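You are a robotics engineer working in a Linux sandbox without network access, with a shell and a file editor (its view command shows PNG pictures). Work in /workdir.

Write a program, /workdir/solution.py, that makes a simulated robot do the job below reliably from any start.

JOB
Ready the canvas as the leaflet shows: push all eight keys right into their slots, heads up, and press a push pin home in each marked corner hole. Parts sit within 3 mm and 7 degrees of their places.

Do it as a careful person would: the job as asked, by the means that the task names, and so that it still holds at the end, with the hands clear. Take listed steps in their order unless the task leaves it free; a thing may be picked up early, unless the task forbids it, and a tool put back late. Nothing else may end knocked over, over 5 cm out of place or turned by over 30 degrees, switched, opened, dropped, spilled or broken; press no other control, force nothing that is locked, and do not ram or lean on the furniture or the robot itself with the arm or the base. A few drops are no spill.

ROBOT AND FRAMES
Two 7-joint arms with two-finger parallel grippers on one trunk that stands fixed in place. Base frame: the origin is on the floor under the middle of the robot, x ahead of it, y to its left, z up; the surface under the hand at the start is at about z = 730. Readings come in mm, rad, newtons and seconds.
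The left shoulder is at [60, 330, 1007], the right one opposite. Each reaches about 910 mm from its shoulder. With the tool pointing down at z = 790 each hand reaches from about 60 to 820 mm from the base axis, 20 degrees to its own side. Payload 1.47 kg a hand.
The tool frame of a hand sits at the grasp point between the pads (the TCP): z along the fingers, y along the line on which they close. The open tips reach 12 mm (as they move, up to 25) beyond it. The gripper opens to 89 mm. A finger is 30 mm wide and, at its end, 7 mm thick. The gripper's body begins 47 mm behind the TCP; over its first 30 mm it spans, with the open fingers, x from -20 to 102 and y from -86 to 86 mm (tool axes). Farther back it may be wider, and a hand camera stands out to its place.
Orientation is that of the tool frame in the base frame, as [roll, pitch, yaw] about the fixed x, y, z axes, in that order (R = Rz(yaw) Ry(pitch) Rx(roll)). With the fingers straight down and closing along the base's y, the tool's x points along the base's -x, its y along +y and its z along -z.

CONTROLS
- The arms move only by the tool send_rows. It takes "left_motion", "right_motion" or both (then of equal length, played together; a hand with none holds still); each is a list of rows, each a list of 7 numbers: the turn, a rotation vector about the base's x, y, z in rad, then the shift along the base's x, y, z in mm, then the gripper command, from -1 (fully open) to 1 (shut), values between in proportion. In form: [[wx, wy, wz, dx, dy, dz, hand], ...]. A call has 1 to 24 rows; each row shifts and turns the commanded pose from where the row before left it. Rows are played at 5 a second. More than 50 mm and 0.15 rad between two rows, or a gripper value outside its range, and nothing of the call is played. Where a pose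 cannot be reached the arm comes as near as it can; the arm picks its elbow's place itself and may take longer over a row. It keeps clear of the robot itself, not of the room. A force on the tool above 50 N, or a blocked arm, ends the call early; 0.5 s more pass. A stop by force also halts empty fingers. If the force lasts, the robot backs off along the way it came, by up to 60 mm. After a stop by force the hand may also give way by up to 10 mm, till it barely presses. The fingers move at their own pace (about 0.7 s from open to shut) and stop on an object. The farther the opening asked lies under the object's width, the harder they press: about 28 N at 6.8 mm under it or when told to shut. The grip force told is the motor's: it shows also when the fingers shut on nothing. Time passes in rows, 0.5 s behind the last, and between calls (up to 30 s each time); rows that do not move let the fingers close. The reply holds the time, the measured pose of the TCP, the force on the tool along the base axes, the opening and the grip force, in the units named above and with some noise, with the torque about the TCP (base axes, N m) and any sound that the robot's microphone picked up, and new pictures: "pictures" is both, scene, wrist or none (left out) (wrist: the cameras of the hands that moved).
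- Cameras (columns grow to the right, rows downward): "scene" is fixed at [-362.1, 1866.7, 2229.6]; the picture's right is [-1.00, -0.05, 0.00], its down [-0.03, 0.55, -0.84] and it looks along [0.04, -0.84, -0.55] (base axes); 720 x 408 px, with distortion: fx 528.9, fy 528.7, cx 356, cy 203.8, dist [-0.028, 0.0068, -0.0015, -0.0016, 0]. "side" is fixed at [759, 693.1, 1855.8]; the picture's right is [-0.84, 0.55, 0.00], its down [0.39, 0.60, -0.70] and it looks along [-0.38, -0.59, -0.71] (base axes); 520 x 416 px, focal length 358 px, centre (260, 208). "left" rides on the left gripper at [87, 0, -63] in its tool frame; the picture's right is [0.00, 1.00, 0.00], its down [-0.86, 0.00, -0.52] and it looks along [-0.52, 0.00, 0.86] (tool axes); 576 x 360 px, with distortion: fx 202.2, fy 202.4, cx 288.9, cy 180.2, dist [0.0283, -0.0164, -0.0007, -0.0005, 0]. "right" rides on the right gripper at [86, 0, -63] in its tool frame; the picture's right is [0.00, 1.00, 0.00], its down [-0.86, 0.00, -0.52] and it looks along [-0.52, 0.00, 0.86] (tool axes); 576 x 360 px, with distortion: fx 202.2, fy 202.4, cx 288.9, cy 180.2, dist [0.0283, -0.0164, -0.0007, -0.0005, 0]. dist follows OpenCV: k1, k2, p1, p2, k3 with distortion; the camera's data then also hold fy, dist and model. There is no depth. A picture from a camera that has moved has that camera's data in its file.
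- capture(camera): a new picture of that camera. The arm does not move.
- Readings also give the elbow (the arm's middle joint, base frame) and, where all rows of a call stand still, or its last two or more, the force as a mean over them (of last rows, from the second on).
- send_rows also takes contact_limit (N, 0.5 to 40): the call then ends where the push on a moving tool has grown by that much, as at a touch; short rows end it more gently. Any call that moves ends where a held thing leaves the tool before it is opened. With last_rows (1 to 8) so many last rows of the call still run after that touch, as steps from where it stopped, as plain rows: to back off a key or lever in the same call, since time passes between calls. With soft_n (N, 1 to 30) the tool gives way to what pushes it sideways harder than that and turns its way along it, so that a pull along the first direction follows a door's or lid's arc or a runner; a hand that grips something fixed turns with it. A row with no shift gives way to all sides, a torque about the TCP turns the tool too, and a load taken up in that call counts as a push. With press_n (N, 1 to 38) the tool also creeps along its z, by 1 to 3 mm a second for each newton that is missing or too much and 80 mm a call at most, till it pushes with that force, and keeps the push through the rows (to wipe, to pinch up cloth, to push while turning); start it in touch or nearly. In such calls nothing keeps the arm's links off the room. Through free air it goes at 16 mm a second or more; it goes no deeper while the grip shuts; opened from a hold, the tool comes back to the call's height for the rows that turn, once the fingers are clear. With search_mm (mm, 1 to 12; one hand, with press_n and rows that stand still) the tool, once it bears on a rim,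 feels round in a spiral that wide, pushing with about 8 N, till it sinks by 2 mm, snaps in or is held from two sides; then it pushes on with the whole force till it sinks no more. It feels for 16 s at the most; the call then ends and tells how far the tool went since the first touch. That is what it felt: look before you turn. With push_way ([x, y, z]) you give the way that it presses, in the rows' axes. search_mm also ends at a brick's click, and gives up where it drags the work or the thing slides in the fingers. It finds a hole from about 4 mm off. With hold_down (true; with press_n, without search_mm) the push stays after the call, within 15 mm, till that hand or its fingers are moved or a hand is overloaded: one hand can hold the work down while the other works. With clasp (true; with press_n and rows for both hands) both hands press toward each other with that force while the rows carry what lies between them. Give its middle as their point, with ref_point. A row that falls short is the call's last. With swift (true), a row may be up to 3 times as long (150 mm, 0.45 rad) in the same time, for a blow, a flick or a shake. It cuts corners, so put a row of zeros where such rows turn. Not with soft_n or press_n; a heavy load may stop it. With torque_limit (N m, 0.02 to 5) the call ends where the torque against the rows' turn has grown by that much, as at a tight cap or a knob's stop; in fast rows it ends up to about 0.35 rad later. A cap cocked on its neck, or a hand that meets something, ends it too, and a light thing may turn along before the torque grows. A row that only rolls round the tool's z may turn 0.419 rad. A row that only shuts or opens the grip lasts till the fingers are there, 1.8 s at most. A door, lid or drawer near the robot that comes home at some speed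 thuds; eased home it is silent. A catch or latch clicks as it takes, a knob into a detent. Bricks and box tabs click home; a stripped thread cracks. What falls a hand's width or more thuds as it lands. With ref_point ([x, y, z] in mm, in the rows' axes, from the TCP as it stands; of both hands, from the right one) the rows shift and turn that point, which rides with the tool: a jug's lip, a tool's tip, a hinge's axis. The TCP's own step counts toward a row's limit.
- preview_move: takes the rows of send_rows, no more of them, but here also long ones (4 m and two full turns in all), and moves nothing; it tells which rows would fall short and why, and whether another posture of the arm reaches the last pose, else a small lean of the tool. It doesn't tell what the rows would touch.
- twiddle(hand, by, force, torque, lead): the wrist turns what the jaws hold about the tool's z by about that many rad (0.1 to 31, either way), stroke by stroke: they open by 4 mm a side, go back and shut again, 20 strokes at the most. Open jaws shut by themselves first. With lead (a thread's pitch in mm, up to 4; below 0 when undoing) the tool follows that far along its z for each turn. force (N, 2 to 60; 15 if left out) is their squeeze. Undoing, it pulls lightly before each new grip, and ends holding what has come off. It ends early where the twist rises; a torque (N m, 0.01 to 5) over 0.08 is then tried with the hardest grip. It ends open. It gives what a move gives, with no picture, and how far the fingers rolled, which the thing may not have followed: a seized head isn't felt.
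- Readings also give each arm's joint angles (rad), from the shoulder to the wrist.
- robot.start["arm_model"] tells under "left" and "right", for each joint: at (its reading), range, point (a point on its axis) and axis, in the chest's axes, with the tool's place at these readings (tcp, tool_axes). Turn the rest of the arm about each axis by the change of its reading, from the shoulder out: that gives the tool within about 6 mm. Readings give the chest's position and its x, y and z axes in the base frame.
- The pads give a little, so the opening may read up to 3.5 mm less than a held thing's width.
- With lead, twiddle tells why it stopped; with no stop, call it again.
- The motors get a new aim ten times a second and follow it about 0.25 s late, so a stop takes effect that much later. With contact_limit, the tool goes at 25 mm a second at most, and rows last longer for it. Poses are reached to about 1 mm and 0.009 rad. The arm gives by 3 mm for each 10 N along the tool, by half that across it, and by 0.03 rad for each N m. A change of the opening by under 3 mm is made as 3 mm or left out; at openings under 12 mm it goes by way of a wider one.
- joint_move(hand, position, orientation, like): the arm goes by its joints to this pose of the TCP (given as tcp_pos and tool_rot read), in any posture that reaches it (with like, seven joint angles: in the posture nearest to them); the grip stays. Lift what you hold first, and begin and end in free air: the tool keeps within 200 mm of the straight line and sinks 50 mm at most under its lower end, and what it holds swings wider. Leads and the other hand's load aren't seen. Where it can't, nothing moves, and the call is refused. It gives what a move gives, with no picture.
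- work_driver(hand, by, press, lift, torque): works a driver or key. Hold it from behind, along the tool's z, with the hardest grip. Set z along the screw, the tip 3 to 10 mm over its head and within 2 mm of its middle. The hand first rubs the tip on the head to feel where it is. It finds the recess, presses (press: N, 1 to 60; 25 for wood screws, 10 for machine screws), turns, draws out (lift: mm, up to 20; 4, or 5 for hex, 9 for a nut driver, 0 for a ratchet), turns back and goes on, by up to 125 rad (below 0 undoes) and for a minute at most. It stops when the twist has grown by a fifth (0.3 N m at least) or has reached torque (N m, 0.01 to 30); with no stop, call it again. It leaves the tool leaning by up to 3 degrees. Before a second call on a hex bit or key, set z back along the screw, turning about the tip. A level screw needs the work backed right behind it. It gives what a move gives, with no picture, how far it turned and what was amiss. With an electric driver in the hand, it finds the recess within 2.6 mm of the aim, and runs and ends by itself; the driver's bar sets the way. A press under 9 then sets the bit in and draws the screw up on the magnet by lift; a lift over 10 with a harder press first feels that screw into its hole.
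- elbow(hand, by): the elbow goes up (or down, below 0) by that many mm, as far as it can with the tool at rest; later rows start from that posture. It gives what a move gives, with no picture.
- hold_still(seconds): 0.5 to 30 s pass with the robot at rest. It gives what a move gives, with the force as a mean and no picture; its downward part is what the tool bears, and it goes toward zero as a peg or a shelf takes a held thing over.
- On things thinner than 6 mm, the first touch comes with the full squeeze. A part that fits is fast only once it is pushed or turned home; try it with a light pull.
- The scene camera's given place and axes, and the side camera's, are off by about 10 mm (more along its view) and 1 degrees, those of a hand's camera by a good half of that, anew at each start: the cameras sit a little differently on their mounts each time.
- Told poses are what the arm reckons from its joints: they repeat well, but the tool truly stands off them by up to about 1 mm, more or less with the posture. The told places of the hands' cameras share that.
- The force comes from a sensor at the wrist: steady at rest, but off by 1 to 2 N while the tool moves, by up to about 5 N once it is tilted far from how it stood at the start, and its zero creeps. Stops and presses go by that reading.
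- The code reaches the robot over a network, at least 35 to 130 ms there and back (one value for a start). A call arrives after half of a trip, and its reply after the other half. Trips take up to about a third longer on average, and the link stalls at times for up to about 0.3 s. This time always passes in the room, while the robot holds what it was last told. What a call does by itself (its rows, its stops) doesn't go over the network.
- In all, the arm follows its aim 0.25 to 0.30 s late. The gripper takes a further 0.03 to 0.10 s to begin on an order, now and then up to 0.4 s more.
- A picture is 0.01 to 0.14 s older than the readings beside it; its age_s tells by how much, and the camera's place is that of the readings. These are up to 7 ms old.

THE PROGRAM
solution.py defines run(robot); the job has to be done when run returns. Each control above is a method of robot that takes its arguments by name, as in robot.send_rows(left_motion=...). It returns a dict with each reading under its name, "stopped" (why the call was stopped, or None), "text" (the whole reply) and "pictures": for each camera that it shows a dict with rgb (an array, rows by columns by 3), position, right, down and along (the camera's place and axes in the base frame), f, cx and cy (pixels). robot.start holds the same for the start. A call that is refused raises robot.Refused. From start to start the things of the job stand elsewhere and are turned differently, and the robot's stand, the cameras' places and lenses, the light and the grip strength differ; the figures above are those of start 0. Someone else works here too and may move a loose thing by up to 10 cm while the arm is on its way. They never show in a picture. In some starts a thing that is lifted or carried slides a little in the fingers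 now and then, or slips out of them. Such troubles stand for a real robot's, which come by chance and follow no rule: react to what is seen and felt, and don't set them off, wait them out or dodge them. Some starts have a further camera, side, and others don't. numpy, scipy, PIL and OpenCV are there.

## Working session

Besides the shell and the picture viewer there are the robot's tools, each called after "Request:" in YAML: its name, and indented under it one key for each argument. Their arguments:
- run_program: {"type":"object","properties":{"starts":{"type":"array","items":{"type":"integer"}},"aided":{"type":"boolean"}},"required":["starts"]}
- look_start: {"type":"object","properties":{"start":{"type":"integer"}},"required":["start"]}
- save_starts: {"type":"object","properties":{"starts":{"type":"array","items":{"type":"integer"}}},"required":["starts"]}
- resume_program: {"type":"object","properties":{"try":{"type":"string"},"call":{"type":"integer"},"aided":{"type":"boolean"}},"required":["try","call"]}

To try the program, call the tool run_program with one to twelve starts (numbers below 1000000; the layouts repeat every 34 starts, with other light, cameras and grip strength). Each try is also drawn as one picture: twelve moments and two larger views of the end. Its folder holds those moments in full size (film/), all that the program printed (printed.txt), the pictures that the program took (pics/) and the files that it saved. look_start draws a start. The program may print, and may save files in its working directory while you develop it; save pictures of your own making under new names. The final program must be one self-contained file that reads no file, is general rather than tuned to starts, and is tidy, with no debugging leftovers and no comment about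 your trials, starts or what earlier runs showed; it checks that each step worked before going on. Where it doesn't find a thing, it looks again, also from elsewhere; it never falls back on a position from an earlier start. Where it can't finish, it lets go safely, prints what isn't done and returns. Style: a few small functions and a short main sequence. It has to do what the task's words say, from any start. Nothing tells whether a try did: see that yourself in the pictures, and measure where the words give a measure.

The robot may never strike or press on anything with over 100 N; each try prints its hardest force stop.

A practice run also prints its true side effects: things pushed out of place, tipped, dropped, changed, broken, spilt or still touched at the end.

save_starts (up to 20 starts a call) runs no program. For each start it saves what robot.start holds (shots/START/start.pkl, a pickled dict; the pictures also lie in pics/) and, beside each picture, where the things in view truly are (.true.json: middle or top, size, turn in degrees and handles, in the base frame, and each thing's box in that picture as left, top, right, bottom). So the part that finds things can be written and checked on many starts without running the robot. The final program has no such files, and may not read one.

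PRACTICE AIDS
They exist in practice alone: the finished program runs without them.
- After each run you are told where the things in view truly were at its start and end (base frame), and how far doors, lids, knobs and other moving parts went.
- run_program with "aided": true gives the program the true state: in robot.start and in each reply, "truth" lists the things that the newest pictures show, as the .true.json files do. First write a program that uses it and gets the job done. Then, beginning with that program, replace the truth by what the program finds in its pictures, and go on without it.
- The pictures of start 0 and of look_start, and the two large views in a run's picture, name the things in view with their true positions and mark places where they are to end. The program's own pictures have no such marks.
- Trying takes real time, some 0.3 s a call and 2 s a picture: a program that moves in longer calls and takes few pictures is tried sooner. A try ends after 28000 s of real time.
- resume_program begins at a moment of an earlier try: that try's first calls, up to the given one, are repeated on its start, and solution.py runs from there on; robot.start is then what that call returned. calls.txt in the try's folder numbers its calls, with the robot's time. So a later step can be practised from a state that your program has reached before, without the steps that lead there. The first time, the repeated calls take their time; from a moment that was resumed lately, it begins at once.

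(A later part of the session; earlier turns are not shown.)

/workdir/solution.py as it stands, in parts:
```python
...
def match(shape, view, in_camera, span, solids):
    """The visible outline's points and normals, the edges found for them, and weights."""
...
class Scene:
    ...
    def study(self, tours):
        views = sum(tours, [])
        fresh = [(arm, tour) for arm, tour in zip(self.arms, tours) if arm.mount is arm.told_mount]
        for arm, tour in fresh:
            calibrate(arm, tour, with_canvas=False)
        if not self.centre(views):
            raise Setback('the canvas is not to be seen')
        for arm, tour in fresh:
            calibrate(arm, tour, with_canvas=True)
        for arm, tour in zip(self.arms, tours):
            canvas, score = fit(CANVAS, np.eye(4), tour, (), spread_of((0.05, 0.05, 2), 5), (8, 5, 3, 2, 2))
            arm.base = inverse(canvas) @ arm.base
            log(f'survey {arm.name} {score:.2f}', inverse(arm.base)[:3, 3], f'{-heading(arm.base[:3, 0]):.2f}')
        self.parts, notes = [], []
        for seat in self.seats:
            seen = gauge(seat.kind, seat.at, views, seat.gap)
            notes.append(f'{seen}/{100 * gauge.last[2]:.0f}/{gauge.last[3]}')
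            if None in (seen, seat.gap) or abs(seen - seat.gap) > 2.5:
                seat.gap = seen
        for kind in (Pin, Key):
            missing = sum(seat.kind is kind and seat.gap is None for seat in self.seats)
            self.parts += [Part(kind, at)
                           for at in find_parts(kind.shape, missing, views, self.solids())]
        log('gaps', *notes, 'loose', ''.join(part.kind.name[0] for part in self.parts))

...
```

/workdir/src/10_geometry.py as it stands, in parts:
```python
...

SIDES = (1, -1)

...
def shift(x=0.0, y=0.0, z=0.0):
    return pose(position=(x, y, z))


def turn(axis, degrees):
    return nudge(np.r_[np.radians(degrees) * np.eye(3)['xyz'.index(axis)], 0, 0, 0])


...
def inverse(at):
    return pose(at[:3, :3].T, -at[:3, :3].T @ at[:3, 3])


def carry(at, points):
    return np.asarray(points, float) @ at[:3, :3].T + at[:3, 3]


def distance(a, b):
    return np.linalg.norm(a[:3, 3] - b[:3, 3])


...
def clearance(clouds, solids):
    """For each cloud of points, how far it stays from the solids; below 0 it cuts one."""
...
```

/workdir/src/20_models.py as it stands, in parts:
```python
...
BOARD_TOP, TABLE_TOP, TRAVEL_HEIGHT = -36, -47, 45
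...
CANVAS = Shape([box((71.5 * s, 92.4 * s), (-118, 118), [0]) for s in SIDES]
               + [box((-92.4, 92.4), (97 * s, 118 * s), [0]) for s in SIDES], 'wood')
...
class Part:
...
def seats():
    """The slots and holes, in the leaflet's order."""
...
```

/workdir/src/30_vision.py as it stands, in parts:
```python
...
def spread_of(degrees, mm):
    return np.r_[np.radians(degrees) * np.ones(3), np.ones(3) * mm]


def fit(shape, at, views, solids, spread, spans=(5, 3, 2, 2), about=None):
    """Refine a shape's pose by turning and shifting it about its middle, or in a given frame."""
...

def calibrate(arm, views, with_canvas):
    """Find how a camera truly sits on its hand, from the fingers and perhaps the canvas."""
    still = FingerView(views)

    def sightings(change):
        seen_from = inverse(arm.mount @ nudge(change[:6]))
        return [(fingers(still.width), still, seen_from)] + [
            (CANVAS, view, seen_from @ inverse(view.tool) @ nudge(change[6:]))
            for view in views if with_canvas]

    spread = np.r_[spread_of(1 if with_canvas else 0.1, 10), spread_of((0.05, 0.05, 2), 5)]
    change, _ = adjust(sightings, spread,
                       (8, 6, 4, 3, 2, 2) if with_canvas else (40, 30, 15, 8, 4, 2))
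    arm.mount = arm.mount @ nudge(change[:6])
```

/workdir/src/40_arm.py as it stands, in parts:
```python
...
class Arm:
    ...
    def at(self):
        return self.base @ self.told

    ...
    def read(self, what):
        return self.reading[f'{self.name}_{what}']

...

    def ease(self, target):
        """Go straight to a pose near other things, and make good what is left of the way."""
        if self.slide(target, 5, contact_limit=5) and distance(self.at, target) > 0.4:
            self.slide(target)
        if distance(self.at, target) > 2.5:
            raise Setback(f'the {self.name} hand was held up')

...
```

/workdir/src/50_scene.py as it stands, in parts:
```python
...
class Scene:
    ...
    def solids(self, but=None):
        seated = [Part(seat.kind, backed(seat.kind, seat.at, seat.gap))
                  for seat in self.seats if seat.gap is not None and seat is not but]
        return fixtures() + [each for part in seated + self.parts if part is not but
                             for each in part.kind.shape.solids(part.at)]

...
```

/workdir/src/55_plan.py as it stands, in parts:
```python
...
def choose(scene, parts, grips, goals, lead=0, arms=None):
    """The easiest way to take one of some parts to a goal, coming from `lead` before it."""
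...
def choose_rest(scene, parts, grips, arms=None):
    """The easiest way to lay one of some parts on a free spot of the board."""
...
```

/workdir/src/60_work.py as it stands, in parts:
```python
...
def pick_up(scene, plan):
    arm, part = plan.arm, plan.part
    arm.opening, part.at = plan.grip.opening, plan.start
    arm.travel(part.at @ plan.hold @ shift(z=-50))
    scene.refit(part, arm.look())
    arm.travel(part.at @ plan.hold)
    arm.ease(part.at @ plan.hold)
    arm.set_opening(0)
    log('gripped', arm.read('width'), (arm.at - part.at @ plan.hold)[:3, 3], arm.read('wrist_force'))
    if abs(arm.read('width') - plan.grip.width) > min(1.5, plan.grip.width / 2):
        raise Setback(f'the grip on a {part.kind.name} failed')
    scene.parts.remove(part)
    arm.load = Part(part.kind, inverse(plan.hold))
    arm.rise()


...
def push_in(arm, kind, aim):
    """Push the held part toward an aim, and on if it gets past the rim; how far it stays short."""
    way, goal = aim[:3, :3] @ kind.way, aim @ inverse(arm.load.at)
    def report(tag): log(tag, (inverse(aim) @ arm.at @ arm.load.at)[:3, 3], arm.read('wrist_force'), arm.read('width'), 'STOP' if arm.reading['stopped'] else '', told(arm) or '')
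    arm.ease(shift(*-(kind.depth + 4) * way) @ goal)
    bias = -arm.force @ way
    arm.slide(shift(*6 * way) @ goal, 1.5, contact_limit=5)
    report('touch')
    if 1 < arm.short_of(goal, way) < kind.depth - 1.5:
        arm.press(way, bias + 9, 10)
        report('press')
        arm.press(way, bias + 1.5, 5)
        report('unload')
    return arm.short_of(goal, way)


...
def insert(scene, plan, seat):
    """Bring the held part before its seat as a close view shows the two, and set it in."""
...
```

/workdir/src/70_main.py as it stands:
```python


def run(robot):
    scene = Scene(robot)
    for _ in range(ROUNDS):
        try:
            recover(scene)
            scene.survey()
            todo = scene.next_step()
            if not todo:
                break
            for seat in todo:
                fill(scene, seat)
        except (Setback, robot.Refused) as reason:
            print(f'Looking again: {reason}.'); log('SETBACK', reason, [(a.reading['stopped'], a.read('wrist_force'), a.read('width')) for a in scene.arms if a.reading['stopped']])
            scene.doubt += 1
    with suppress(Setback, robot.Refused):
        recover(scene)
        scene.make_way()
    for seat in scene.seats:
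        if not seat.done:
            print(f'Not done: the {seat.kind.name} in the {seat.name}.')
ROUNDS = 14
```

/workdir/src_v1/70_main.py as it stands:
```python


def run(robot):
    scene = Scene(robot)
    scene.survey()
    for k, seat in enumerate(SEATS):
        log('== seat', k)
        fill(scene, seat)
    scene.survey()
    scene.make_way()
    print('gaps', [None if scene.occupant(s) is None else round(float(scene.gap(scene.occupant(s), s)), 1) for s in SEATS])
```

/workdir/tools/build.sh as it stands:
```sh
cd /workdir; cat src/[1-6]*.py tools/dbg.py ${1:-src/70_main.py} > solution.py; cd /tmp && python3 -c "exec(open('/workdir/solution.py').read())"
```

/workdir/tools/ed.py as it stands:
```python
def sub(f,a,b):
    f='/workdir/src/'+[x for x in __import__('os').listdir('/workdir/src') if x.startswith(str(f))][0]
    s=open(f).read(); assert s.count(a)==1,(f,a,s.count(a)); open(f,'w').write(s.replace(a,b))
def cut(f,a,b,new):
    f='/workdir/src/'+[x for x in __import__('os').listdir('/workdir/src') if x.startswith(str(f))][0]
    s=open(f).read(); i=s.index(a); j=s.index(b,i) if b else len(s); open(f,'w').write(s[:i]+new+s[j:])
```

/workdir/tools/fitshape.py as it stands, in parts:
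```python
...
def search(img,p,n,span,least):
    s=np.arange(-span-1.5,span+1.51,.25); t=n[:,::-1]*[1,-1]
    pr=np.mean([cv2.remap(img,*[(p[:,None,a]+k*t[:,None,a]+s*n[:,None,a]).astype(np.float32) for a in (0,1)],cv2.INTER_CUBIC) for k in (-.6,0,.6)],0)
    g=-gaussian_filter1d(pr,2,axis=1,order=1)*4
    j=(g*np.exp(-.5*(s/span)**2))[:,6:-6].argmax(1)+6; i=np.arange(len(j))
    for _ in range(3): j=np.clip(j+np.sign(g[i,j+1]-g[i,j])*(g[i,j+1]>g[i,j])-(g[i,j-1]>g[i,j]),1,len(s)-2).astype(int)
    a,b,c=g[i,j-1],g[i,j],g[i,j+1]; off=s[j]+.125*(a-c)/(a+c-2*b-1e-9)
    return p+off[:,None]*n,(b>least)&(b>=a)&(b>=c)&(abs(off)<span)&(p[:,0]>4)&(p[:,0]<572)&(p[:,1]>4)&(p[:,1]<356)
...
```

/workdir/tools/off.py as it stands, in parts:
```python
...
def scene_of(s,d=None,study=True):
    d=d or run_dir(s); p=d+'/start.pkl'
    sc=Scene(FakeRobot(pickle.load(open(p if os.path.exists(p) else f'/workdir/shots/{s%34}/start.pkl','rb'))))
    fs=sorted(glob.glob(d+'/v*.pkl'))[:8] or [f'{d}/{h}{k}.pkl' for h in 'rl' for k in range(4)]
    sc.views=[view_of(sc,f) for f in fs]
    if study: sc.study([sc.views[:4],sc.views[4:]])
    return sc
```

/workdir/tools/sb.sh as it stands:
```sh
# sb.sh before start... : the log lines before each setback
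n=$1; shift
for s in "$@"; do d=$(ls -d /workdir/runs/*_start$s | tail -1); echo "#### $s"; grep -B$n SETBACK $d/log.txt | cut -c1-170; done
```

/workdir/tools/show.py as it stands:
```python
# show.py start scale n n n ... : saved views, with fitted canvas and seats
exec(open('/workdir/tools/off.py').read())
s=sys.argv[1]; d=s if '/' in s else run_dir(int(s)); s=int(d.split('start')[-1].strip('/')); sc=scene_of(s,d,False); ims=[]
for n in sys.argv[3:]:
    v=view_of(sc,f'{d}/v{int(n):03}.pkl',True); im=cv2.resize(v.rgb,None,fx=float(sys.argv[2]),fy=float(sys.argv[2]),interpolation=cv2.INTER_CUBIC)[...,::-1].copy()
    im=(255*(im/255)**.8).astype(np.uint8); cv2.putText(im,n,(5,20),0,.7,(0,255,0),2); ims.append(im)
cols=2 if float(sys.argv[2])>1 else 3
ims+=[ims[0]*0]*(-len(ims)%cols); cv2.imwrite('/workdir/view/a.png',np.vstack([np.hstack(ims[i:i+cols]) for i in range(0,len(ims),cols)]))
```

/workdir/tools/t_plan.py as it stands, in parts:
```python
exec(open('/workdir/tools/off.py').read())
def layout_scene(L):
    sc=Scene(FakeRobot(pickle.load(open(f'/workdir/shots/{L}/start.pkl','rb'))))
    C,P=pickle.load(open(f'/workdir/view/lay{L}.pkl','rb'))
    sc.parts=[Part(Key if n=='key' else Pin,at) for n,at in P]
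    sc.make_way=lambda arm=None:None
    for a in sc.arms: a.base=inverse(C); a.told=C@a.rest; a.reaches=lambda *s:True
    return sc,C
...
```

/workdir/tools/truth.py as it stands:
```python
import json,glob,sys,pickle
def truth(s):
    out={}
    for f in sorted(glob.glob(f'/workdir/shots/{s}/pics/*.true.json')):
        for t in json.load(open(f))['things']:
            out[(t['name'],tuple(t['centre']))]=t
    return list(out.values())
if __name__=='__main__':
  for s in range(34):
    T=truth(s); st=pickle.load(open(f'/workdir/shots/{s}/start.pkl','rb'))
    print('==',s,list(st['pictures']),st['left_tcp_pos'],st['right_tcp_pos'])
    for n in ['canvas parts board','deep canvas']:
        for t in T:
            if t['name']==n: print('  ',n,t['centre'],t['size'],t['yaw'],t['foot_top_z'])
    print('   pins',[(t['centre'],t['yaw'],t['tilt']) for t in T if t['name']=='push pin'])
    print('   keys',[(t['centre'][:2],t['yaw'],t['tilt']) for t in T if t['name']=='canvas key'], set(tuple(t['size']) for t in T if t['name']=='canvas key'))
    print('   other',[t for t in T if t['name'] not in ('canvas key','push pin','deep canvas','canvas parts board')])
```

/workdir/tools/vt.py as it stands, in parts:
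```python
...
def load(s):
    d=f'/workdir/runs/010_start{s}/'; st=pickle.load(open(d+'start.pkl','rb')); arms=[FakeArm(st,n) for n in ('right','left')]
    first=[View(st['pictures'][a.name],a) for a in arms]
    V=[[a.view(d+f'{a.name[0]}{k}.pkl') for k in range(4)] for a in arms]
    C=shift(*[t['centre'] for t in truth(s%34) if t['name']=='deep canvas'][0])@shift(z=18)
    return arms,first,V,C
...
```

```bash
cd /workdir; bash tools/sb.sh 3 111 114 | cut -c1-250; grep -A22 "== upper near left" runs/017_start110/log.txt | cut -c1-170;  grep gaps runs/017_start110/log.txt | cut -c1-170
```

```text
#### 111
  246 == upper far left slot
  257 PLAN right key 8 [  27. -243.   -5.] lean 30@-180 camz 0.5 w -4 r 520 -> [50. 55. 18.] lean 30@180 camz 0.5 w -30 r 625 risk 4.2
  263 v24 refit key 0.99 [0.13 1.6  0.08]
  268 SETBACK the right hand was held up [("stopped in row 16 (right hand): the force on the tool changed by as much as was asked; the commanded pose now lies on the row'
--
  756    no goal [ -98. -100.   34.] lean 40@135 camz -0.6 w 102 r 486 l short: row 18, 19, 20, 21 (row 18: joint 7 at its end (1 is at the shoulder); short by 7.0 mm and
  756 PLAN right pin 17.7 [-219.   36.  -21.] lean 69@-174 camz 0.9 w -53 r 355 -> [ -95. -126.   34.] lean 40@-120 camz -0.6 w -118 r 445 risk 0.5
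  764 v59 refit pin 1.00 [2.64 0.14 0.08]
  770 SETBACK the right hand was held up [("stopped in row 19 (right hand): the force on the tool changed by as much as was asked; the commanded pose now lies on the row'
--
  826 == near right hole
  836 PLAN right pin 17.7 [-219.   34.  -21.] lean 69@-173 camz 0.9 w -53 r 353 -> [ -98. -100.   34.] lean 40@135 camz -0.6 w 102 r 486 risk 0.5
  843 v68 refit pin 0.98 [2.86 0.67 0.1 ]
  849 SETBACK the right hand was held up [("stopped in row 19 (right hand): the force on the tool changed by as much as was asked; the commanded pose now lies on the row'
#### 114
  355 PLAN right key 8 [ -17. -243.   -6.] lean 1@-32 camz -0.0 w -17 r 593 -> [ -90. -235.   -6.] lean 0@90 camz 0.0 w -24 r 525 risk 1.4
  361 v29 refit key 1.00 [-0.44 -0.26  0.05]
  369 gripped 7.9 [ 0.18 -0.02  0.51] [-0.3, 0.3, 4.2]
  376 SETBACK the right hand was held up [('stopped in row 4 (right hand): the held thing left the tool; the commanded pose is now the measured one', [0.1, -0.6, 0.2], 0.
--
  778 touch [-0.75  1.08 11.04] [-0.1, 0.7, 0.8] 17.6 STOP 
  783 v62 canvas 0.74 [ 1.59 -0.44 -0.48] 0.06
  783 load 1.00 rot [  0.22 -10.3    0.71] mid [ 1.29 -0.03 -1.44] 100 100 100
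  783 SETBACK the pin has slipped too far []
  279 == upper near left slot
  279 PLAN left key 8 [ -16. -241.   -3.] lean 22@-176 camz 0.4 w 48 r 651 -> [-57.  55.  19.] lean 20@180 camz 0.3 w 20 r 457 risk 3.4
  283 v26 refit key 0.99 [-0.63 -0.54  0.12]
  290 gripped 7.9 [0.4  0.13 1.1 ] [-0.2, 1.2, 1.5]
  298 v27 canvas 0.83 [0.49 1.33 0.4 ] 0.26
  298 load 1.00 rot [ 0.03  1.43 -0.06] mid [-0.78 -0.01 -0.1 ] 100 100 100
  306 touch [-15.84   0.28   0.54] [0.0, -0.2, -0.4] 7.9 STOP 
  308 press [-1.26 -0.15  0.53] [-0.1, -3.5, -0.3] 7.9  
  310 unload [-0.84 -0.19  0.33] [-0.3, -0.2, -1.4] 7.9  
  314 == upper far right slot
  314 PLAN left key 8 [ 22. 242.  -5.] lean 30@-176 camz 0.5 w 3 r 468 -> [ 48. -55.  17.] lean 30@180 camz 0.5 w 28 r 561 risk 4.2
  316 v28 refit key 0.97 [0.18 0.08 0.22]
  323 gripped 7.9 [-0.14  0.34 -0.34] [0.2, 1.1, 0.7]
  330 v29 canvas 0.89 [-0.68  1.44  0.15] 0.02
  330 load 0.68 rot [-0.14 -1.1  -0.01] mid [2.06 0.06 1.02] 68 68 68
  340 touch [ 1.39  0.5  -0.39] [-1.4, 4.5, -0.1] 7.9  
  344 == upper near right slot
  349 PLAN right key 8 [  29. -241.   -4.] lean 8@-3 camz -0.1 w -20 r 664 -> [-54. -55.  18.] lean 10@-180 camz -0.2 w 140 r 616 risk 2.7
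  354 v30 refit key 1.00 [ 0.65 -0.22  0.27]
  360 gripped 7.9 [ 0.03  0.03 -0.23] [-0.1, 0.3, 0.4]
  372 v31 canvas 0.90 [ 0.35  0.4  -0.62] -0.24
  372 load 0.89 rot [ 0.2  -1.22 -0.16] mid [-1.02 -0.01  0.13] 88 89 89
  379 touch [-19.42  -1.18   0.73] [0.5, 1.3, 0.6] 7.9 STOP 
   48 gaps None/2/56 None/0/57 None/3/52 None/-0/59 None/0/62 None/1/70 None/2/71 None/1/78 None/0/44 None/0/39 None/-0/40 None/0/36 loose ppppkkkkkkkk
  232 gaps 0.25/39/57 -1.5/52/54 0.75/44/55 -1.5/52/59 None/4/61 None/5/71 None/4/72 None/7/69 None/1/41 None/0/35 None/0/42 None/0/31 loose ppppkkkk
  440 gaps 0.25/39/58 -1.75/49/58 0.75/45/52 -1.5/53/55 -1.0/66/63 2.25/41/68 -0.25/57/71 0.0/40/80 None/-0/38 None/0/40 None/-0/43 None/0/31 loose pppp
  757 gaps 0.0/36/58 -1.5/50/59 0.75/41/54 -1.25/51/56 -1.0/65/62 2.0/42/69 0.0/54/73 0.0/43/79 0.5/48/40 0.0/34/39 0.0/47/43 -0.25/36/32 loose 
```

```bash
cd /workdir; grep -E "SETBACK|survey" runs/017_start111/log.txt | cut -c1-420 | sed 's/the force on the tool changed.*row.s way//' ; grep -A8 "^  9.. PLAN right pin" runs/017_start111/log.txt | cut -c1-150 | head -30; python3 tools/show.py 111 1.2 24 59 68 77
```

```text
   54 survey right 0.93 [680.22 -81.34 775.43] -0.22
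   54 survey left 0.95 [678.66 -80.61 774.74] -0.01
  246 survey right 0.91 [680.35 -81.61 775.08] -0.56
  246 survey left 0.75 [678.29 -79.9  776.01] -0.28
  268 SETBACK the right hand was held up [("stopped in row 16 (right hand): the force on the tool changed by as much as was asked; the commanded pose now lies on the row's line, as far along as the tool got", [-0.2, -0.7, 0.1], 22.4)]
  312 survey right 0.95 [679.82 -81.06 775.44] -0.50
  312 survey left 0.92 [678.91 -80.29 775.78] -0.24
  585 survey right 0.95 [680.53 -82.22 775.01] -0.25
  585 survey left 0.70 [678.81 -81.06 776.15] 0.01
  770 SETBACK the right hand was held up [("stopped in row 19 (right hand): the force on the tool changed by as much as was asked; the commanded pose now lies on the row's line, as far along as the tool got", [-2.5, -1.4, 0.9], 32.0)]
  826 survey right 0.78 [680.24 -80.95 775.07] -0.33
  826 survey left 0.70 [678.42 -81.1  775.63] 0.07
  849 SETBACK the right hand was held up [("stopped in row 19 (right hand): the force on the tool changed by as much as was asked; the commanded pose now lies on the row's line, as far along as the tool got", [-2.8, -1.2, 0.4], 32.0)]
  902 survey right 0.84 [680.03 -81.35 775.27] -0.32
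  902 survey left 0.77 [677.28 -81.09 775.39] 0.04
 1017 survey right 0.83 [680.77 -81.82 775.53] -0.26
 1017 survey left 0.84 [678.02 -80.64 775.42] 0.02
  911 PLAN right pin 17.7 [-221.   37.  -18.] lean 58@-179 camz 0.8 w -51 r 362 -> [ -96. -129.   35.] lean 50@-120 camz -0.8 w -115 r 431 risk 1.2
  919 v77 refit pin 0.98 [ 2.95 -0.25  0.1 ]
  927 gripped 18.0 [-0.4   0.99  0.61] [-1.5, 0.5, 4.0]
  939 v78 canvas 0.86 [ 0.91  1.44 -0.88] 0.06
  939 load 1.00 rot [-3.05  2.33  2.61] mid [-0.44  0.09 -1.03] 100 100 100
  945 touch [-0.28  0.02  8.18] [0.3, 0.1, -4.1] 18.0 STOP 
  948 press [-0.17  1.18  6.62] [-0.3, -0.3, 6.8] 18.0  
  949 unload [-0.06  1.15  6.61] [0.3, 1.2, 1.4] 18.0  
  954 PLAN right pin 0 [ -86. -112.   64.] lean 0@30 camz 0.0 w -75 r 555 -> [ -86. -112.   52.] lean 0@0 camz 0.0 w -105 r 554 risk 0.0
  959 v79 canvas 0.82 [ 0.26 -0.53  1.12] 0.17
  964 met [ 0.71 -0.45  5.91] [ 0.68 -0.13  5.91] [0.7, 0.0, 0.2] STOP 
  964    bear [0. 0. 0.] [0.7, 0.0, 0.2] 
  965    bear [ 0.5  0.4 -0.1] [0.6, -1.5, 7.8] 
  966    bear [-0.   0.6 -1. ] [0.3, -1.8, 13.8] 
  967    bear [ 0.89  0.71 -1.2 ] [-2.1, -2.7, 20.2] 
  968    bear [-0.41 -0.1  -5.5 ] [-1.5, -2.3, 21.9] ['heard: snap']
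  968 pressed [ 0.56 -0.68  0.42] [ 0.27 -0.23  0.41] [-1.5, -2.3, 21.9]  ['heard: snap']
```

View /workdir/view/a.png

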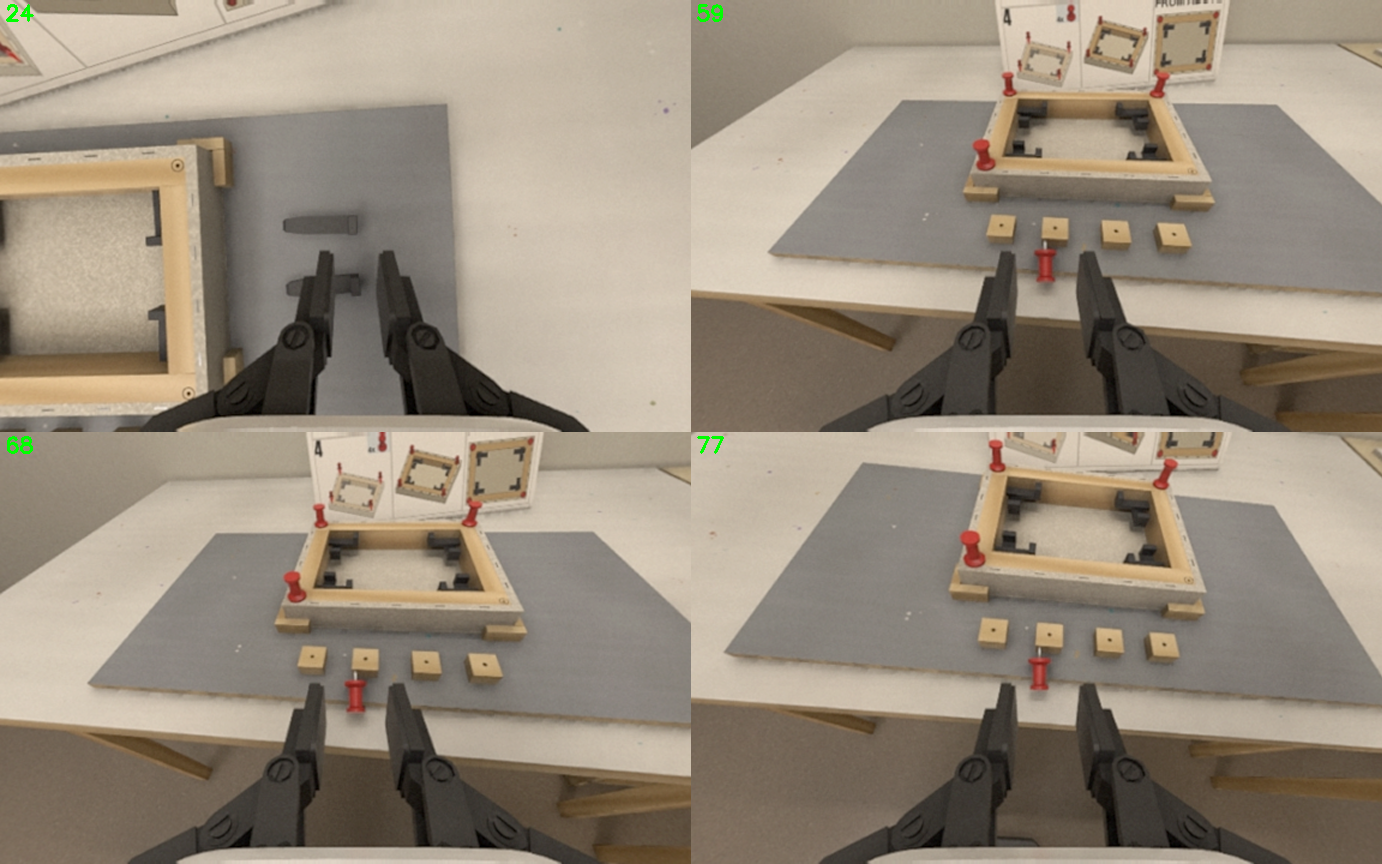

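```bash
cd /workdir; for f in runs/01[4-7]*/log.txt; do echo -n "$f " | sed 's/runs.//;s/.log.txt//'; grep survey $f | sed 's/\[ */[/;s/ *\]/ /' | awk '{z[$3]=z[$3] sprintf(" %.1f(%d)", $7-777, $4*100)} END{print "R" substr(z["right"],1,44), " L" substr(z["left"],1,44)}'; done
```

```text
014_start132 R -0.2(91) -0.2(93) -0.2(84)  L -0.4(94) -0.8(94) -0.8(82)
014_start70 R -0.4(94) -0.5(95) -0.6(94) -0.4(97) -0.7(93  L -0.9(90) -0.9(89) -0.9(95) -1.0(93) -0.9(85
014_start81 R -0.2(93) -0.3(87) -0.3(82)  L -0.1(96) -0.2(87) 0.1(85)
014_start90 R -0.4(96) -0.3(97) -0.2(98) -0.2(84)  L -0.8(95) -0.6(96) -0.7(96) -1.0(85)
015_start39 R -0.9(91) -0.9(92) -1.0(94) -0.8(93) -0.4(95  L -0.0(95) -0.9(94) -0.4(94) -0.8(93) -1.2(90
015_start41 R 0.1(95) -0.2(97) -0.8(97) -0.7(84)  L -0.4(93) -0.2(94) -0.3(95) -0.3(85)
015_start45 R -0.6(97) -0.3(97) -0.2(95) -0.4(97) -0.5(84  L 0.6(94) 0.5(94) 0.4(93) 0.6(96) 0.5(82)
015_start54 R 0.0(96) -0.1(95) -0.8(97) -0.7(83)  L -1.0(93) -0.9(95) -1.0(95) -1.0(83)
015_start59 R -0.7(96) -0.8(97) -0.3(97) -0.3(96) -0.3(96  L -0.5(95) -0.6(96) -0.6(96) -0.2(97) 0.0(96)
015_start60 R -0.4(90) -1.1(92) -0.7(93) -0.7(95) -0.8(94  L 0.3(91) 0.1(92) 0.3(93) 0.2(96) 0.1(86) 0.4
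015_start62 R -1.5(95) -1.0(94) -1.0(95) -2.0(96) -1.8(95  L -0.2(95) -0.3(95) -0.4(95) -0.6(96) -0.5(97
015_start65 R -1.1(95) -0.7(96) -0.8(93) -1.2(85) -1.0(95  L -1.8(93) -1.1(77) -1.5(84) -2.7(75) -1.6(82
016_start66 R -0.7(93) -1.1(94) -0.8(96) -0.8(96) -0.9(84  L -0.0(91) -0.2(94) -0.1(95) -0.5(96) -0.2(83
016_start67 R -1.1(93) -0.9(93) -0.9(94) -0.4(94) -1.1(83  L -0.1(96) 0.0(96) -0.1(97) 0.3(86) -0.2(84)
016_start79 R -1.0(91) -1.1(94) -1.1(96) -1.1(82)  L -0.3(91) 0.5(86) -0.2(95) -0.2(83)
016_start93 R -0.9(90) -1.4(90) -1.7(91) -1.4(96) -1.5(82  L -0.3(94) -0.4(93) 0.0(96) 0.1(96) -0.4(83)
016_start96 R -1.6(88) -1.4(88) -1.6(85) -1.8(92) -1.5(89  L -1.0(92) -0.9(94) -0.7(96) -0.7(96) -0.9(96
016_start99 R -1.0(90) -0.5(92) -0.6(94) -0.5(82)  L 0.2(93) 0.3(94) 0.5(92) 0.5(84)
017_start103 R -0.7(92) -0.9(93) -1.1(96) -1.2(97) -1.2(84  L 0.4(91) 0.2(91) 0.4(93) 0.3(95) 0.0(80)
017_start105 R -0.4(91) -0.1(94) -0.3(96) -0.2(84)  L -0.6(94) -0.8(95) -0.6(96) -0.9(83)
017_start106 R -0.7(93) -0.5(96) -0.4(96) -0.7(83)  L -1.7(92) -2.1(95) -2.1(96) -2.0(83)
017_start108 R -0.8(94) -0.8(90) -0.9(92) -1.1(82)  L 0.1(95) -0.0(94) -0.1(94) -0.2(78)
017_start110 R -0.1(92) 0.2(88) 0.0(93) -0.1(83)  L -1.1(89) -1.2(91) -1.3(93) -1.3(81)
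017_start111 R -1.6(93) -1.9(91) -1.6(95) -2.0(95) -1.9(78  L -2.3(95) -1.0(75) -1.2(92) -0.9(70) -1.4(70
017_start112 R -0.6(94) -0.7(95) -0.8(97) -1.0(84)  L 0.5(95) 0.3(94) 0.5(98) 0.3(85)
017_start114 R -0.7(92) -1.0(94) -0.5(95) -0.6(97) -0.8(92  L -0.3(93) -0.6(95) -0.3(96) 0.0(95) -1.2(85)
```

```bash
cd /workdir; cat > /tmp/t.py <<'E'
exec(open('/workdir/tools/off.py').read())
import json
print({round(t['middle'][2],1) for L in range(34) for f in glob.glob(f'/workdir/shots/{L}/pics/*scene*.true.json') for t in (lambda j: j if isinstance(j,list) else j['things'])(json.load(open(f))) if 'deep' in t['name']})
log=lambda *a:None
src=open('/workdir/src/30_vision.py').read(); src=src[src.index('def calibrate'):]
for s in (111,65,96,106,110,112):
  for zs in (5,0.15):
    exec(src.replace('spread_of((0.05, 0.05, 2), 5)',f'spread_of((0.05, 0.05, 2), (5,5,{zs}))'))
    sc=scene_of(s); out=[]
    for a,t in zip(sc.arms,(sc.views[:4],sc.views[4:])):
        d=inverse(a.told_mount)@a.mount
        out+=[inverse(a.base)[:3,3]-(0,0,777),np.degrees(cv2.Rodrigues(d[:3,:3])[0][:,0]),d[:3,3],round(float(fit(CANVAS,np.eye(4),t,(),spread_of(0.01,0.01),(2,))[1]),2)]
    print(s,zs,*out,'z',np.mean([p.at[2,3] for p in sc.parts if p.kind is Key]).round(1))
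E
python3 /tmp/t.py
```

```text
Traceback (most recent call last):
  File "/tmp/t.py", line 3, in <module>
    print({round(t['middle'][2],1) for L in range(34) for f in glob.glob(f'/workdir/shots/{L}/pics/*scene*.true.json') for t in (lambda j: j if isinstance(j,list) else j['things'])(json.load(open(f))) if 'deep' in t['name']})
                 ~^^^^^^^^^^
KeyError: 'middle'
```

```bash
cd /workdir; cat tools/truth.py; grep -h -A6 '"deep canvas"' shots/0/pics/*scene*.true.json | head -c 600; sed -i '3d' /tmp/t.py; python3 /tmp/t.py
```

```text
import json,glob,sys,pickle
def truth(s):
    out={}
    for f in sorted(glob.glob(f'/workdir/shots/{s}/pics/*.true.json')):
        for t in json.load(open(f))['things']:
            out[(t['name'],tuple(t['centre']))]=t
    return list(out.values())
if __name__=='__main__':
  for s in range(34):
    T=truth(s); st=pickle.load(open(f'/workdir/shots/{s}/start.pkl','rb'))
    print('==',s,list(st['pictures']),st['left_tcp_pos'],st['right_tcp_pos'])
    for n in ['canvas parts board','deep canvas']:
        for t in T:
            if t['name']==n: print('  ',n,t['centre'],t['size'],t['yaw'],t['foot_top_z'])
    print('   pins',[(t['centre'],t['yaw'],t['tilt']) for t in T if t['name']=='push pin'])
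    print('   keys',[(t['centre'][:2],t['yaw'],t['tilt']) for t in T if t['name']=='canvas key'], set(tuple(t['size']) for t in T if t['name']=='canvas key'))
    print('   other',[t for t in T if t['name'] not in ('canvas key','push pin','deep canvas','canvas parts board')])
{"time_s": 0.0, "things": [{"name": "canvas key", "centre": [501.0, 233.0, 748.0], "size": [66.0, 16.0, 15.0], "yaw": -94.0, "tilt": 0, "foot_top_z": [741.0, 755.0], "box": [164, 275, 174, 286]}, {"name": "canvas key", "centre": [501.0, -193.0, 748.0], "size": [66.0, 16.0, 15.0], "yaw": 93.0, "tilt": 0, "foot_top_z": [741.0, 755.0], "box": [195, 216, 202, 226]}, {"name": "canvas key", "centre": [554.0, 233.0, 748.0], "size": [66.0, 16.0, 15.0], "yaw": -85.0, "tilt": 0, "foot_top_z": [741.0, 755.0], "box": [152, 275, 161, 285]}, {"name": "canvas key", "centre": [554.0, -193.0, 748.0], "size": [111 5 [680.22 -81.34  -1.57] [ 0.31 -0.44  0.15] [-3.46 -0.49 -9.5 ] 0.93 [678.66 -80.61  -2.26] [ 0.45 -0.35  0.16] [1.31 0.8  0.95] 0.95 z -35.8
111 0.15 [680.09 -81.35  -0.49] [ 0.24 -0.4   0.15] [ -3.61  -0.28 -10.28] 0.93 [678.6  -80.46  -0.51] [ 0.4  -0.33  0.1 ] [ 1.18  1.44 -0.38] 0.93 z -35.8
65 5 [680.24 -81.16  -1.11] [-0.06 -0.92  0.3 ] [-4.44  3.82 -1.22] 0.95 [679.82 -80.82  -1.78] [ 0.2   0.34 -0.04] [-1.37 -1.63 -8.32] 0.93 z -36.2
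65 0.15 [680.15 -81.16  -0.52] [-0.11 -0.9   0.29] [-4.5   3.92 -1.63] 0.95 [679.47 -80.91  -0.4 ] [0.05 0.24 0.01] [-0.92 -1.65 -9.21] 0.94 z -36.2
96 5 [681.74  19.12  -1.63] [ 0.5   0.01 -0.23] [-5.09  4.13 11.29] 0.88 [679.85  19.55  -0.95] [ 0.15  0.14 -0.17] [-1.07  1.1   2.88] 0.92 z -36.3
96 0.15 [681.62  19.12  -0.83] [ 0.42  0.04 -0.24] [-5.13  4.23 10.74] 0.88 [679.81  19.6   -0.36] [ 0.12  0.14 -0.19] [-1.11  1.26  2.46] 0.92 z -36.2
106 5 [580.57 -30.27  -0.7 ] [0.29 0.73 0.49] [-4.76  1.19  8.06] 0.93 [580.35 -29.42  -1.66] [-0.48  0.65 -0.47] [-3.1  -0.77 -1.79] 0.93 z -36.2
106 0.15 [580.51 -30.26  -0.44] [0.27 0.74 0.48] [-4.79  1.22  7.91] 0.94 [580.24 -29.4   -0.66] [-0.55  0.64 -0.47] [-3.12 -0.55 -2.47] 0.92 z -36.2
110 5 [631.45 118.55  -0.08] [-0.49 -0.53  0.54] [-0.66 -4.35 -2.19] 0.92 [630.25 119.88  -1.07] [ 0.38 -0.34  0.05] [ 8.11 -0.65  1.34] 0.89 z -36.5
110 0.15 [631.45 118.55  -0.04] [-0.5  -0.53  0.54] [-0.66 -4.35 -2.21] 0.92 [630.17 119.89  -0.48] [ 0.33 -0.36  0.05] [ 8.19 -0.55  0.93] 0.89 z -36.5
112 5 [580.72 120.04  -0.61] [-0.09 -0.75 -0.17] [-2.44  3.35 10.8 ] 0.94 [580.72 119.32   0.52] [-0.35  0.22 -0.59] [1.76 2.6  1.76] 0.95 z -36.2
112 0.15 [580.68 120.03  -0.38] [-0.11 -0.75 -0.17] [-2.45  3.38 10.66] 0.94 [580.77 119.32   0.2 ] [-0.32  0.23 -0.59] [1.69 2.58 1.99] 0.95 z -36.2
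```

```bash
cd /workdir; python3 - <<'E'
import sys; sys.path.insert(0,'tools')
from truth import truth
print({tuple(t['foot_top_z']) for s in range(34) for t in truth(s) if t['name']=='deep canvas'}, {t['yaw'] for s in range(34) for t in truth(s) if t['name']=='deep canvas'})
E
cat > /tmp/e.py <<'E'
exec(open('/workdir/tools/ed.py').read())
sub(30,'spread_of((0.05, 0.05, 2), 5)]','''
                   spread_of((0.05, 0.05, 2), (5, 5, 0.15))]''')
sub(30,'10), \n','10),\n')
sub(40,'''    def ease(self, target):''','''    def ease(self, target, slack=2.5):''')
sub(40,'''distance(self.at, target) > 2.5:
''','''distance(self.at, target) > slack:
            log('   held up', (self.at - target)[:3, 3])
''')
sub(60,'arm.ease(part.at @ plan.hold)','arm.ease(part.at @ plan.hold, slack=4)')
sub(60,'bias + 9, 10)','bias + 9, 15)')
sub(60,'if 1 < arm.short_of','if 0 < arm.short_of')
E
python3 /tmp/e.py; grep -B22 "slipped too far" runs/017_start114/log.txt | cut -c1-170; grep -B12 -A14 "left the tool" runs/017_start114/log.txt | cut -c1-200
```

```text
{(741.0, 777.0)} {-90.0}
  693 pressed [ 1.18 -0.34 -2.34] [ 0.63 -0.54 -2.34] [-4.1, 0.4, 16.8]  ['heard: snap']
  694 back [0.16 0.36 6.05] [0.07 0.09 6.05] [-0.3, 0.2, -0.1]  
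  695 == far right hole
  695 PLAN left pin 2.8 [-220.   34.  -20.] lean 6@22 camz -0.1 w 94 r 409 -> [-104.  243.   -8.] lean 5@-30 camz -0.1 w -32 r 484 risk 0.5
  699 v58 refit pin 0.97 [ 0.43  0.26 -0.11]
  706 gripped 2.9 [ 0.16 -0.59 -0.23] [-0.5, 0.4, 0.3]
  720 laid [-0.32  0.46 -1.34] [-0.5, 0.4, 0.3]
  725 v59 refit pin 1.00 [-1.47 -1.79 -0.29]
  725 PLAN left pin 17.7 [-64. 218.  -8.] lean 14@-30 camz -0.2 w -26 r 559 -> [  67. -117.   31.] lean 80@-165 camz 1.0 w 59 r 582 risk 1.7
  728 v60 refit pin 0.96 [ 0.1  -0.12 -0.28]
  735 gripped 18.0 [-0.16 -0.48  1.  ] [-0.2, 0.1, 0.6]
  744 v61 canvas 0.77 [ 1.81 -0.85 -0.61] 0.26
  744 load 1.00 rot [0.3  2.06 0.83] mid [0.42 0.03 0.21] 100 100 100
  750 touch [-0.2   1.07 11.28] [-0.1, 0.5, 0.3] 17.6 STOP 
  755 touch [ 0.05  0.59 11.45] [0.4, 0.2, 0.3] 17.6 STOP 
  758 touch [ 0.34  1.31 14.78] [0.4, 0.5, 0.6] 17.6 STOP 
  763 touch [ 0.42  0.44 12.01] [-0.1, 0.5, 0.7] 17.6 STOP 
  767 touch [-0.55  0.12 12.05] [0.1, 0.8, 0.6] 17.6 STOP 
  772 touch [-0.79  1.09 10.93] [-0.3, 1.0, 0.8] 17.6 STOP 
  778 touch [-0.75  1.08 11.04] [-0.1, 0.7, 0.8] 17.6 STOP 
  783 v62 canvas 0.74 [ 1.59 -0.44 -0.48] 0.06
  783 load 1.00 rot [  0.22 -10.3    0.71] mid [ 1.29 -0.03 -1.44] 100 100 100
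  783 SETBACK the pin has slipped too far []
  320 PLAN left key 8 [ -72. -243.   -4.] lean 10@-180 camz 0.2 w 43 r 643 -> [-54.  55.  18.] lean 10@180 camz 0.2 w 18 r 498 risk 2.7
  324 v27 refit key 1.00 [-0.07  0.1   0.12]
  331 gripped 7.9 [-0.21 -0.32  0.59] [0.1, 0.0, 0.0]
  338 v28 canvas 0.85 [0.57 0.02 0.25] 0.10
  338 load 0.92 rot [-0.1   0.54 -0.12] mid [-0.37  0.07  0.83] 91 91 91
  347 touch [ 0.35  0.05 -0.05] [0.0, -0.9, -0.3] 7.9 STOP 
  351 == upper far right slot
  355    no start [ -10. -243.   -3.] lean 31@2 camz -0.5 w -14 r 719 l short: row 19, 20 (row 19: the arm is stretched; short by 13.0 mm and 0.035 rad; no clear posture reaches th
  355    no start [  -6. -242.   -5.] lean 31@2 camz 0.5 w 166 r 722 l short: row 20, 21 (row 20: the arm is stretched; short by 14.0 mm and 0.052 rad; no clear posture reaches th
  355 PLAN right key 8 [ -17. -243.   -6.] lean 1@-32 camz -0.0 w -17 r 593 -> [ -90. -235.   -6.] lean 0@90 camz 0.0 w -24 r 525 risk 1.4
  361 v29 refit key 1.00 [-0.44 -0.26  0.05]
  369 gripped 7.9 [ 0.18 -0.02  0.51] [-0.3, 0.3, 4.2]
  376 SETBACK the right hand was held up [('stopped in row 4 (right hand): the held thing left the tool; the commanded pose is now the measured one', [0.1, -0.6, 0.2], 0.0)]
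  417 survey right 0.95 [627.95 121.5  776.49] 0.20
  417 survey left 0.96 [627.78 120.66 776.74] 0.02
  417 gaps 0.75/40/74 -1.0/53/61 2.5/46/58 -1.0/53/40 -0.5/66/69 -0.5/44/72 None/4/75 None/9/78 None/0/2 None/-0/46 None/0/38 None/0/26 loose ppppkk
  417 == upper far right slot
  417 PLAN left key 8 [ -84. -237.   -6.] lean 1@-66 camz 0.0 w -138 r 664 -> [ 52. -55.  16.] lean 0@90 camz 0.0 w 23 r 677 risk 1.6
  431 v38 refit key 1.00 [-0.22 -0.06  0.28]
  438 gripped 7.9 [ 0.05  0.54 -0.53] [-0.3, 0.1, 0.2]
  448 v39 canvas 0.94 [-0.76 -1.    0.01] -0.02
  448 load 0.87 rot [ 0.18 -0.26 -0.25] mid [-0.59  0.02 -0.44] 87 87 87
  458 touch [ 1.97  0.24 -0.79] [0.2, 1.6, -0.6] 7.9 STOP 
  462 == upper near right slot
  467 PLAN right key 8 [  28. -243.   -6.] lean 0@-122 camz 0.0 w -21 r 631 -> [-52. -55.  16.] lean 0@-90 camz 0.0 w 143 r 652 risk 1.6
  472 v40 refit key 1.00 [-0.27 -0.14  0.07]
  479 gripped 7.9 [-0.55  0.31  0.18] [0.1, -0.7, 0.2]
```

```bash
cd /workdir; cat > tools/final.py <<'E'
# final.py : the sources without their development lines -> solution.py
import glob,re,ast
s=''.join(open(f).read() for f in sorted(glob.glob('/workdir/src/[1-7]*.py')))
out=[]
for l in s.split('\n'):
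    t=l.strip()
    if re.match(r"(log\(|report\(|def report|notes\.append|find_parts\.log|gauge\.last|adjust\.last|self\.rgb =|self\.why =|d = inverse\(view\.tool\))",t): continue
    l=re.sub(r'; log\(.*$','',l).replace('self.parts, notes = [], []','self.parts = []')
    out.append(l)
s='\n'.join(out); ast.parse(s)
open('/workdir/solution.py','w').write(s)
for i,l in enumerate(out,1):
    if len(l)>100: print('long',i,len(l),l.strip()[:60])
    if re.search(r'\blog\(|describe|told\(|notes|\.why',l) and 'np.log' not in l: print('left',i,l)
print(len(out),'lines')
E
sed -i '/^ROUNDS = /d' src/70_main.py; sed -i 's/^SIDES = (1, -1)$/SIDES = (1, -1)\nROUNDS = 24/' src/10_geometry.py; python3 tools/final.py
```

```text
long 263 101 + grips_on(shift(z=-8), 2.8, (5, 6), range(50, 131, 20), 0.6
long 278 101 return ([Seat(f'lower {name} slot', Key, shift(29.5 * x, 84 
long 603 102 self.mount = self.told_mount = inverse(self.told) @ told_cam
long 781 103 return [seat for seat in left if self.seats.index(seat) // 4
long 800 103 """Pictures of this arm's half of the table, from all sides;
long 826 108 canvas, score = fit(CANVAS, np.eye(4), tour, (), spread_of((
1118 lines
```

```bash
cd /workdir; cat > tools/mc.py <<'E'
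import sys; args=sys.argv[1:]; sys.argv=sys.argv[:1]
exec(open('/workdir/tools/t_plan.py').read())
log=lambda *a:None
rng=np.random.default_rng(int(args[0])); N=int(args[1])
def drop(k,sc,region):
    while True:
        att=[np.eye(4),turn('x',90),turn('x',-90),turn('x',180)@turn('y',-9.5)][rng.integers(4)] if k is Key else turn('x',95)
        if k is Key and region=='flat': att=np.eye(4)
        at=turn('z',rng.uniform(0,360))@att
        if region=='well': x,y,z=rng.uniform(-70,70),rng.uniform(-95,95),BOARD_TOP+4
        else: x,y,z=rng.uniform(-190,100),rng.uniform(-320,320),BOARD_TOP
        at=shift(x,y,z-carry(at,np.vstack(k.shape.pieces))[:,2].min())@at
        if clearance(carry(at,np.vstack([k.shape.core,k.extent]))[None],sc.solids())[0]>-0.3: return at
for k,region in ((Key,'flat'),(Key,'board'),(Key,'well'),(Pin,'board'),(Pin,'well')):
    res=[]; t=time.time()
    for n in range(N):
        sc,C=layout_scene(int(rng.choice([0,2,5,7,11,13,20,22,25,26,28,30,31])))
        i=rng.integers(8) if k is Key else 8+rng.integers(4)
        for s in sc.seats[:i]: s.gap=0
        sc.parts=[]; p=Part(k,drop(k,sc,region)); sc.parts=[p]; seat=sc.seats[i]; r='NONE'
        for sc.doubt in (0,2,4):
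            if choose(sc,[p],k.grips,[seat.at@s for s in k.spins],k.depth+4): r=f'direct{sc.doubt}'; break
            if choose_rest(sc,[p],k.spare_grips): r=f'rest{sc.doubt}'; break
        res.append(r)
        if r=='NONE': print('   ',i,p.at[:3,3].round(),'x',p.at[:3,0],'z',p.at[:3,2])
    print(k.name,region,{r:res.count(r) for r in sorted(set(res))},'%.0fs'%(time.time()-t),flush=True)
E
export OMP_NUM_THREADS=1; timeout 550 python3 tools/mc.py 0 25
```

```text
Traceback (most recent call last):
  File "/workdir/tools/mc.py", line 17, in <module>
    sc,C=layout_scene(int(rng.choice([0,2,5,7,11,13,20,22,25,26,28,30,31])))
         ~~~~~~~~~~~~^^^^^^^^^^^^^^^^^^^^^^^^^^^^^^^^^^^^^^^^^^^^^^^^^^^^^^^
  File "<string>", line 4, in layout_scene
FileNotFoundError: [Errno 2] No such file or directory: '/workdir/view/lay7.pkl'
```

```bash
cd /workdir; ls view/lay*.pkl | tr '\n' ' '; sed -i "s/int(rng.choice(\[0,2,5[0-9,]*\]))/int(rng.choice([int(f.split('lay')[1][:-4]) for f in sorted(glob.glob('\/workdir\/view\/lay*.pkl'))]))/" tools/mc.py; export OMP_NUM_THREADS=1; timeout 550 python3 tools/mc.py 0 25
```

```text
view/lay0.pkl view/lay1.pkl view/lay10.pkl view/lay12.pkl view/lay13.pkl view/lay14.pkl view/lay15.pkl view/lay16.pkl view/lay17.pkl view/lay18.pkl view/lay19.pkl view/lay2.pkl view/lay21.pkl view/lay22.pkl view/lay23.pkl view/lay24.pkl view/lay27.pkl view/lay29.pkl view/lay3.pkl view/lay30.pkl view/lay4.pkl view/lay6.pkl view/lay8.pkl view/lay9.pkl key flat {'direct0': 24, 'rest4': 1} 5s
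    6 [  4. 137. -21.] x [ 0.62  0.76 -0.17] z [-0.1  -0.13 -0.99]
    6 [-169. -275.  -21.] x [ 0.69  0.71 -0.17] z [-0.11 -0.12 -0.99]
    1 [ -46. -215.  -21.] x [-0.66 -0.74 -0.17] z [ 0.11  0.12 -0.99]
    4 [ -0. 265. -21.] x [-0.79 -0.59 -0.17] z [ 0.13  0.1  -0.99]
    7 [-165.  133.  -21.] x [ 0.71 -0.69 -0.17] z [-0.12  0.11 -0.99]
    2 [ 14. 206. -21.] x [ 0.63  0.76 -0.17] z [-0.11 -0.13 -0.99]
    2 [-109. -198.  -21.] x [-0.15 -0.98 -0.17] z [ 0.02  0.16 -0.99]
    7 [-49. 255. -21.] x [-0.91 -0.39 -0.17] z [ 0.15  0.06 -0.99]
key board {'NONE': 8, 'direct0': 8, 'rest0': 7, 'rest2': 2} 10s
    1 [ -3. -46. -17.] x [-0.85 -0.5  -0.17] z [ 0.14  0.08 -0.99]
    5 [ 47.  49. -17.] x [-0.42 -0.89 -0.17] z [ 0.07  0.15 -0.99]
    5 [-45.  47. -24.] x [ 0.44 -0.9   0.  ] z [-0.9  -0.44  0.  ]
    7 [ 46. -62. -32.] x [-0.09  1.    0.  ] z [0. 0. 1.]
    5 [  4.  65. -24.] x [-0.48 -0.88  0.  ] z [-0.88  0.48  0.  ]
    6 [  9.  83. -24.] x [-0.89 -0.46  0.  ] z [ 0.46 -0.89  0.  ]
    1 [-59.  10. -17.] x [ 0.2   0.97 -0.17] z [-0.03 -0.16 -0.99]
    4 [ 25.  11. -17.] x [-0.64 -0.75 -0.17] z [ 0.11  0.13 -0.99]
    3 [-10.  65. -24.] x [ 1.   -0.09  0.  ] z [0.09 1.   0.  ]
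    0 [ 38.   0. -24.] x [-0.93  0.37  0.  ] z [0.37 0.93 0.  ]
key well {'NONE': 10, 'direct0': 9, 'rest2': 5, 'rest4': 1} 11s
    8 [-126.   49.  -25.] x [-0.5  -0.86  0.  ] z [-0.86  0.5  -0.09]
pin board {'NONE': 1, 'direct0': 16, 'rest0': 8} 38s
    10 [ 59. -40. -21.] x [ 1.   -0.05  0.  ] z [-0.05 -0.99 -0.09]
    11 [-58.  30. -21.] x [-0.66  0.75  0.  ] z [ 0.75  0.66 -0.09]
    9 [ 50.  23. -21.] x [ 1.   -0.03  0.  ] z [-0.03 -1.   -0.09]
    9 [ -9.  73. -21.] x [ 0.68 -0.73  0.  ] z [-0.73 -0.68 -0.09]
pin well {'NONE': 4, 'direct0': 8, 'rest0': 13} 89s
```

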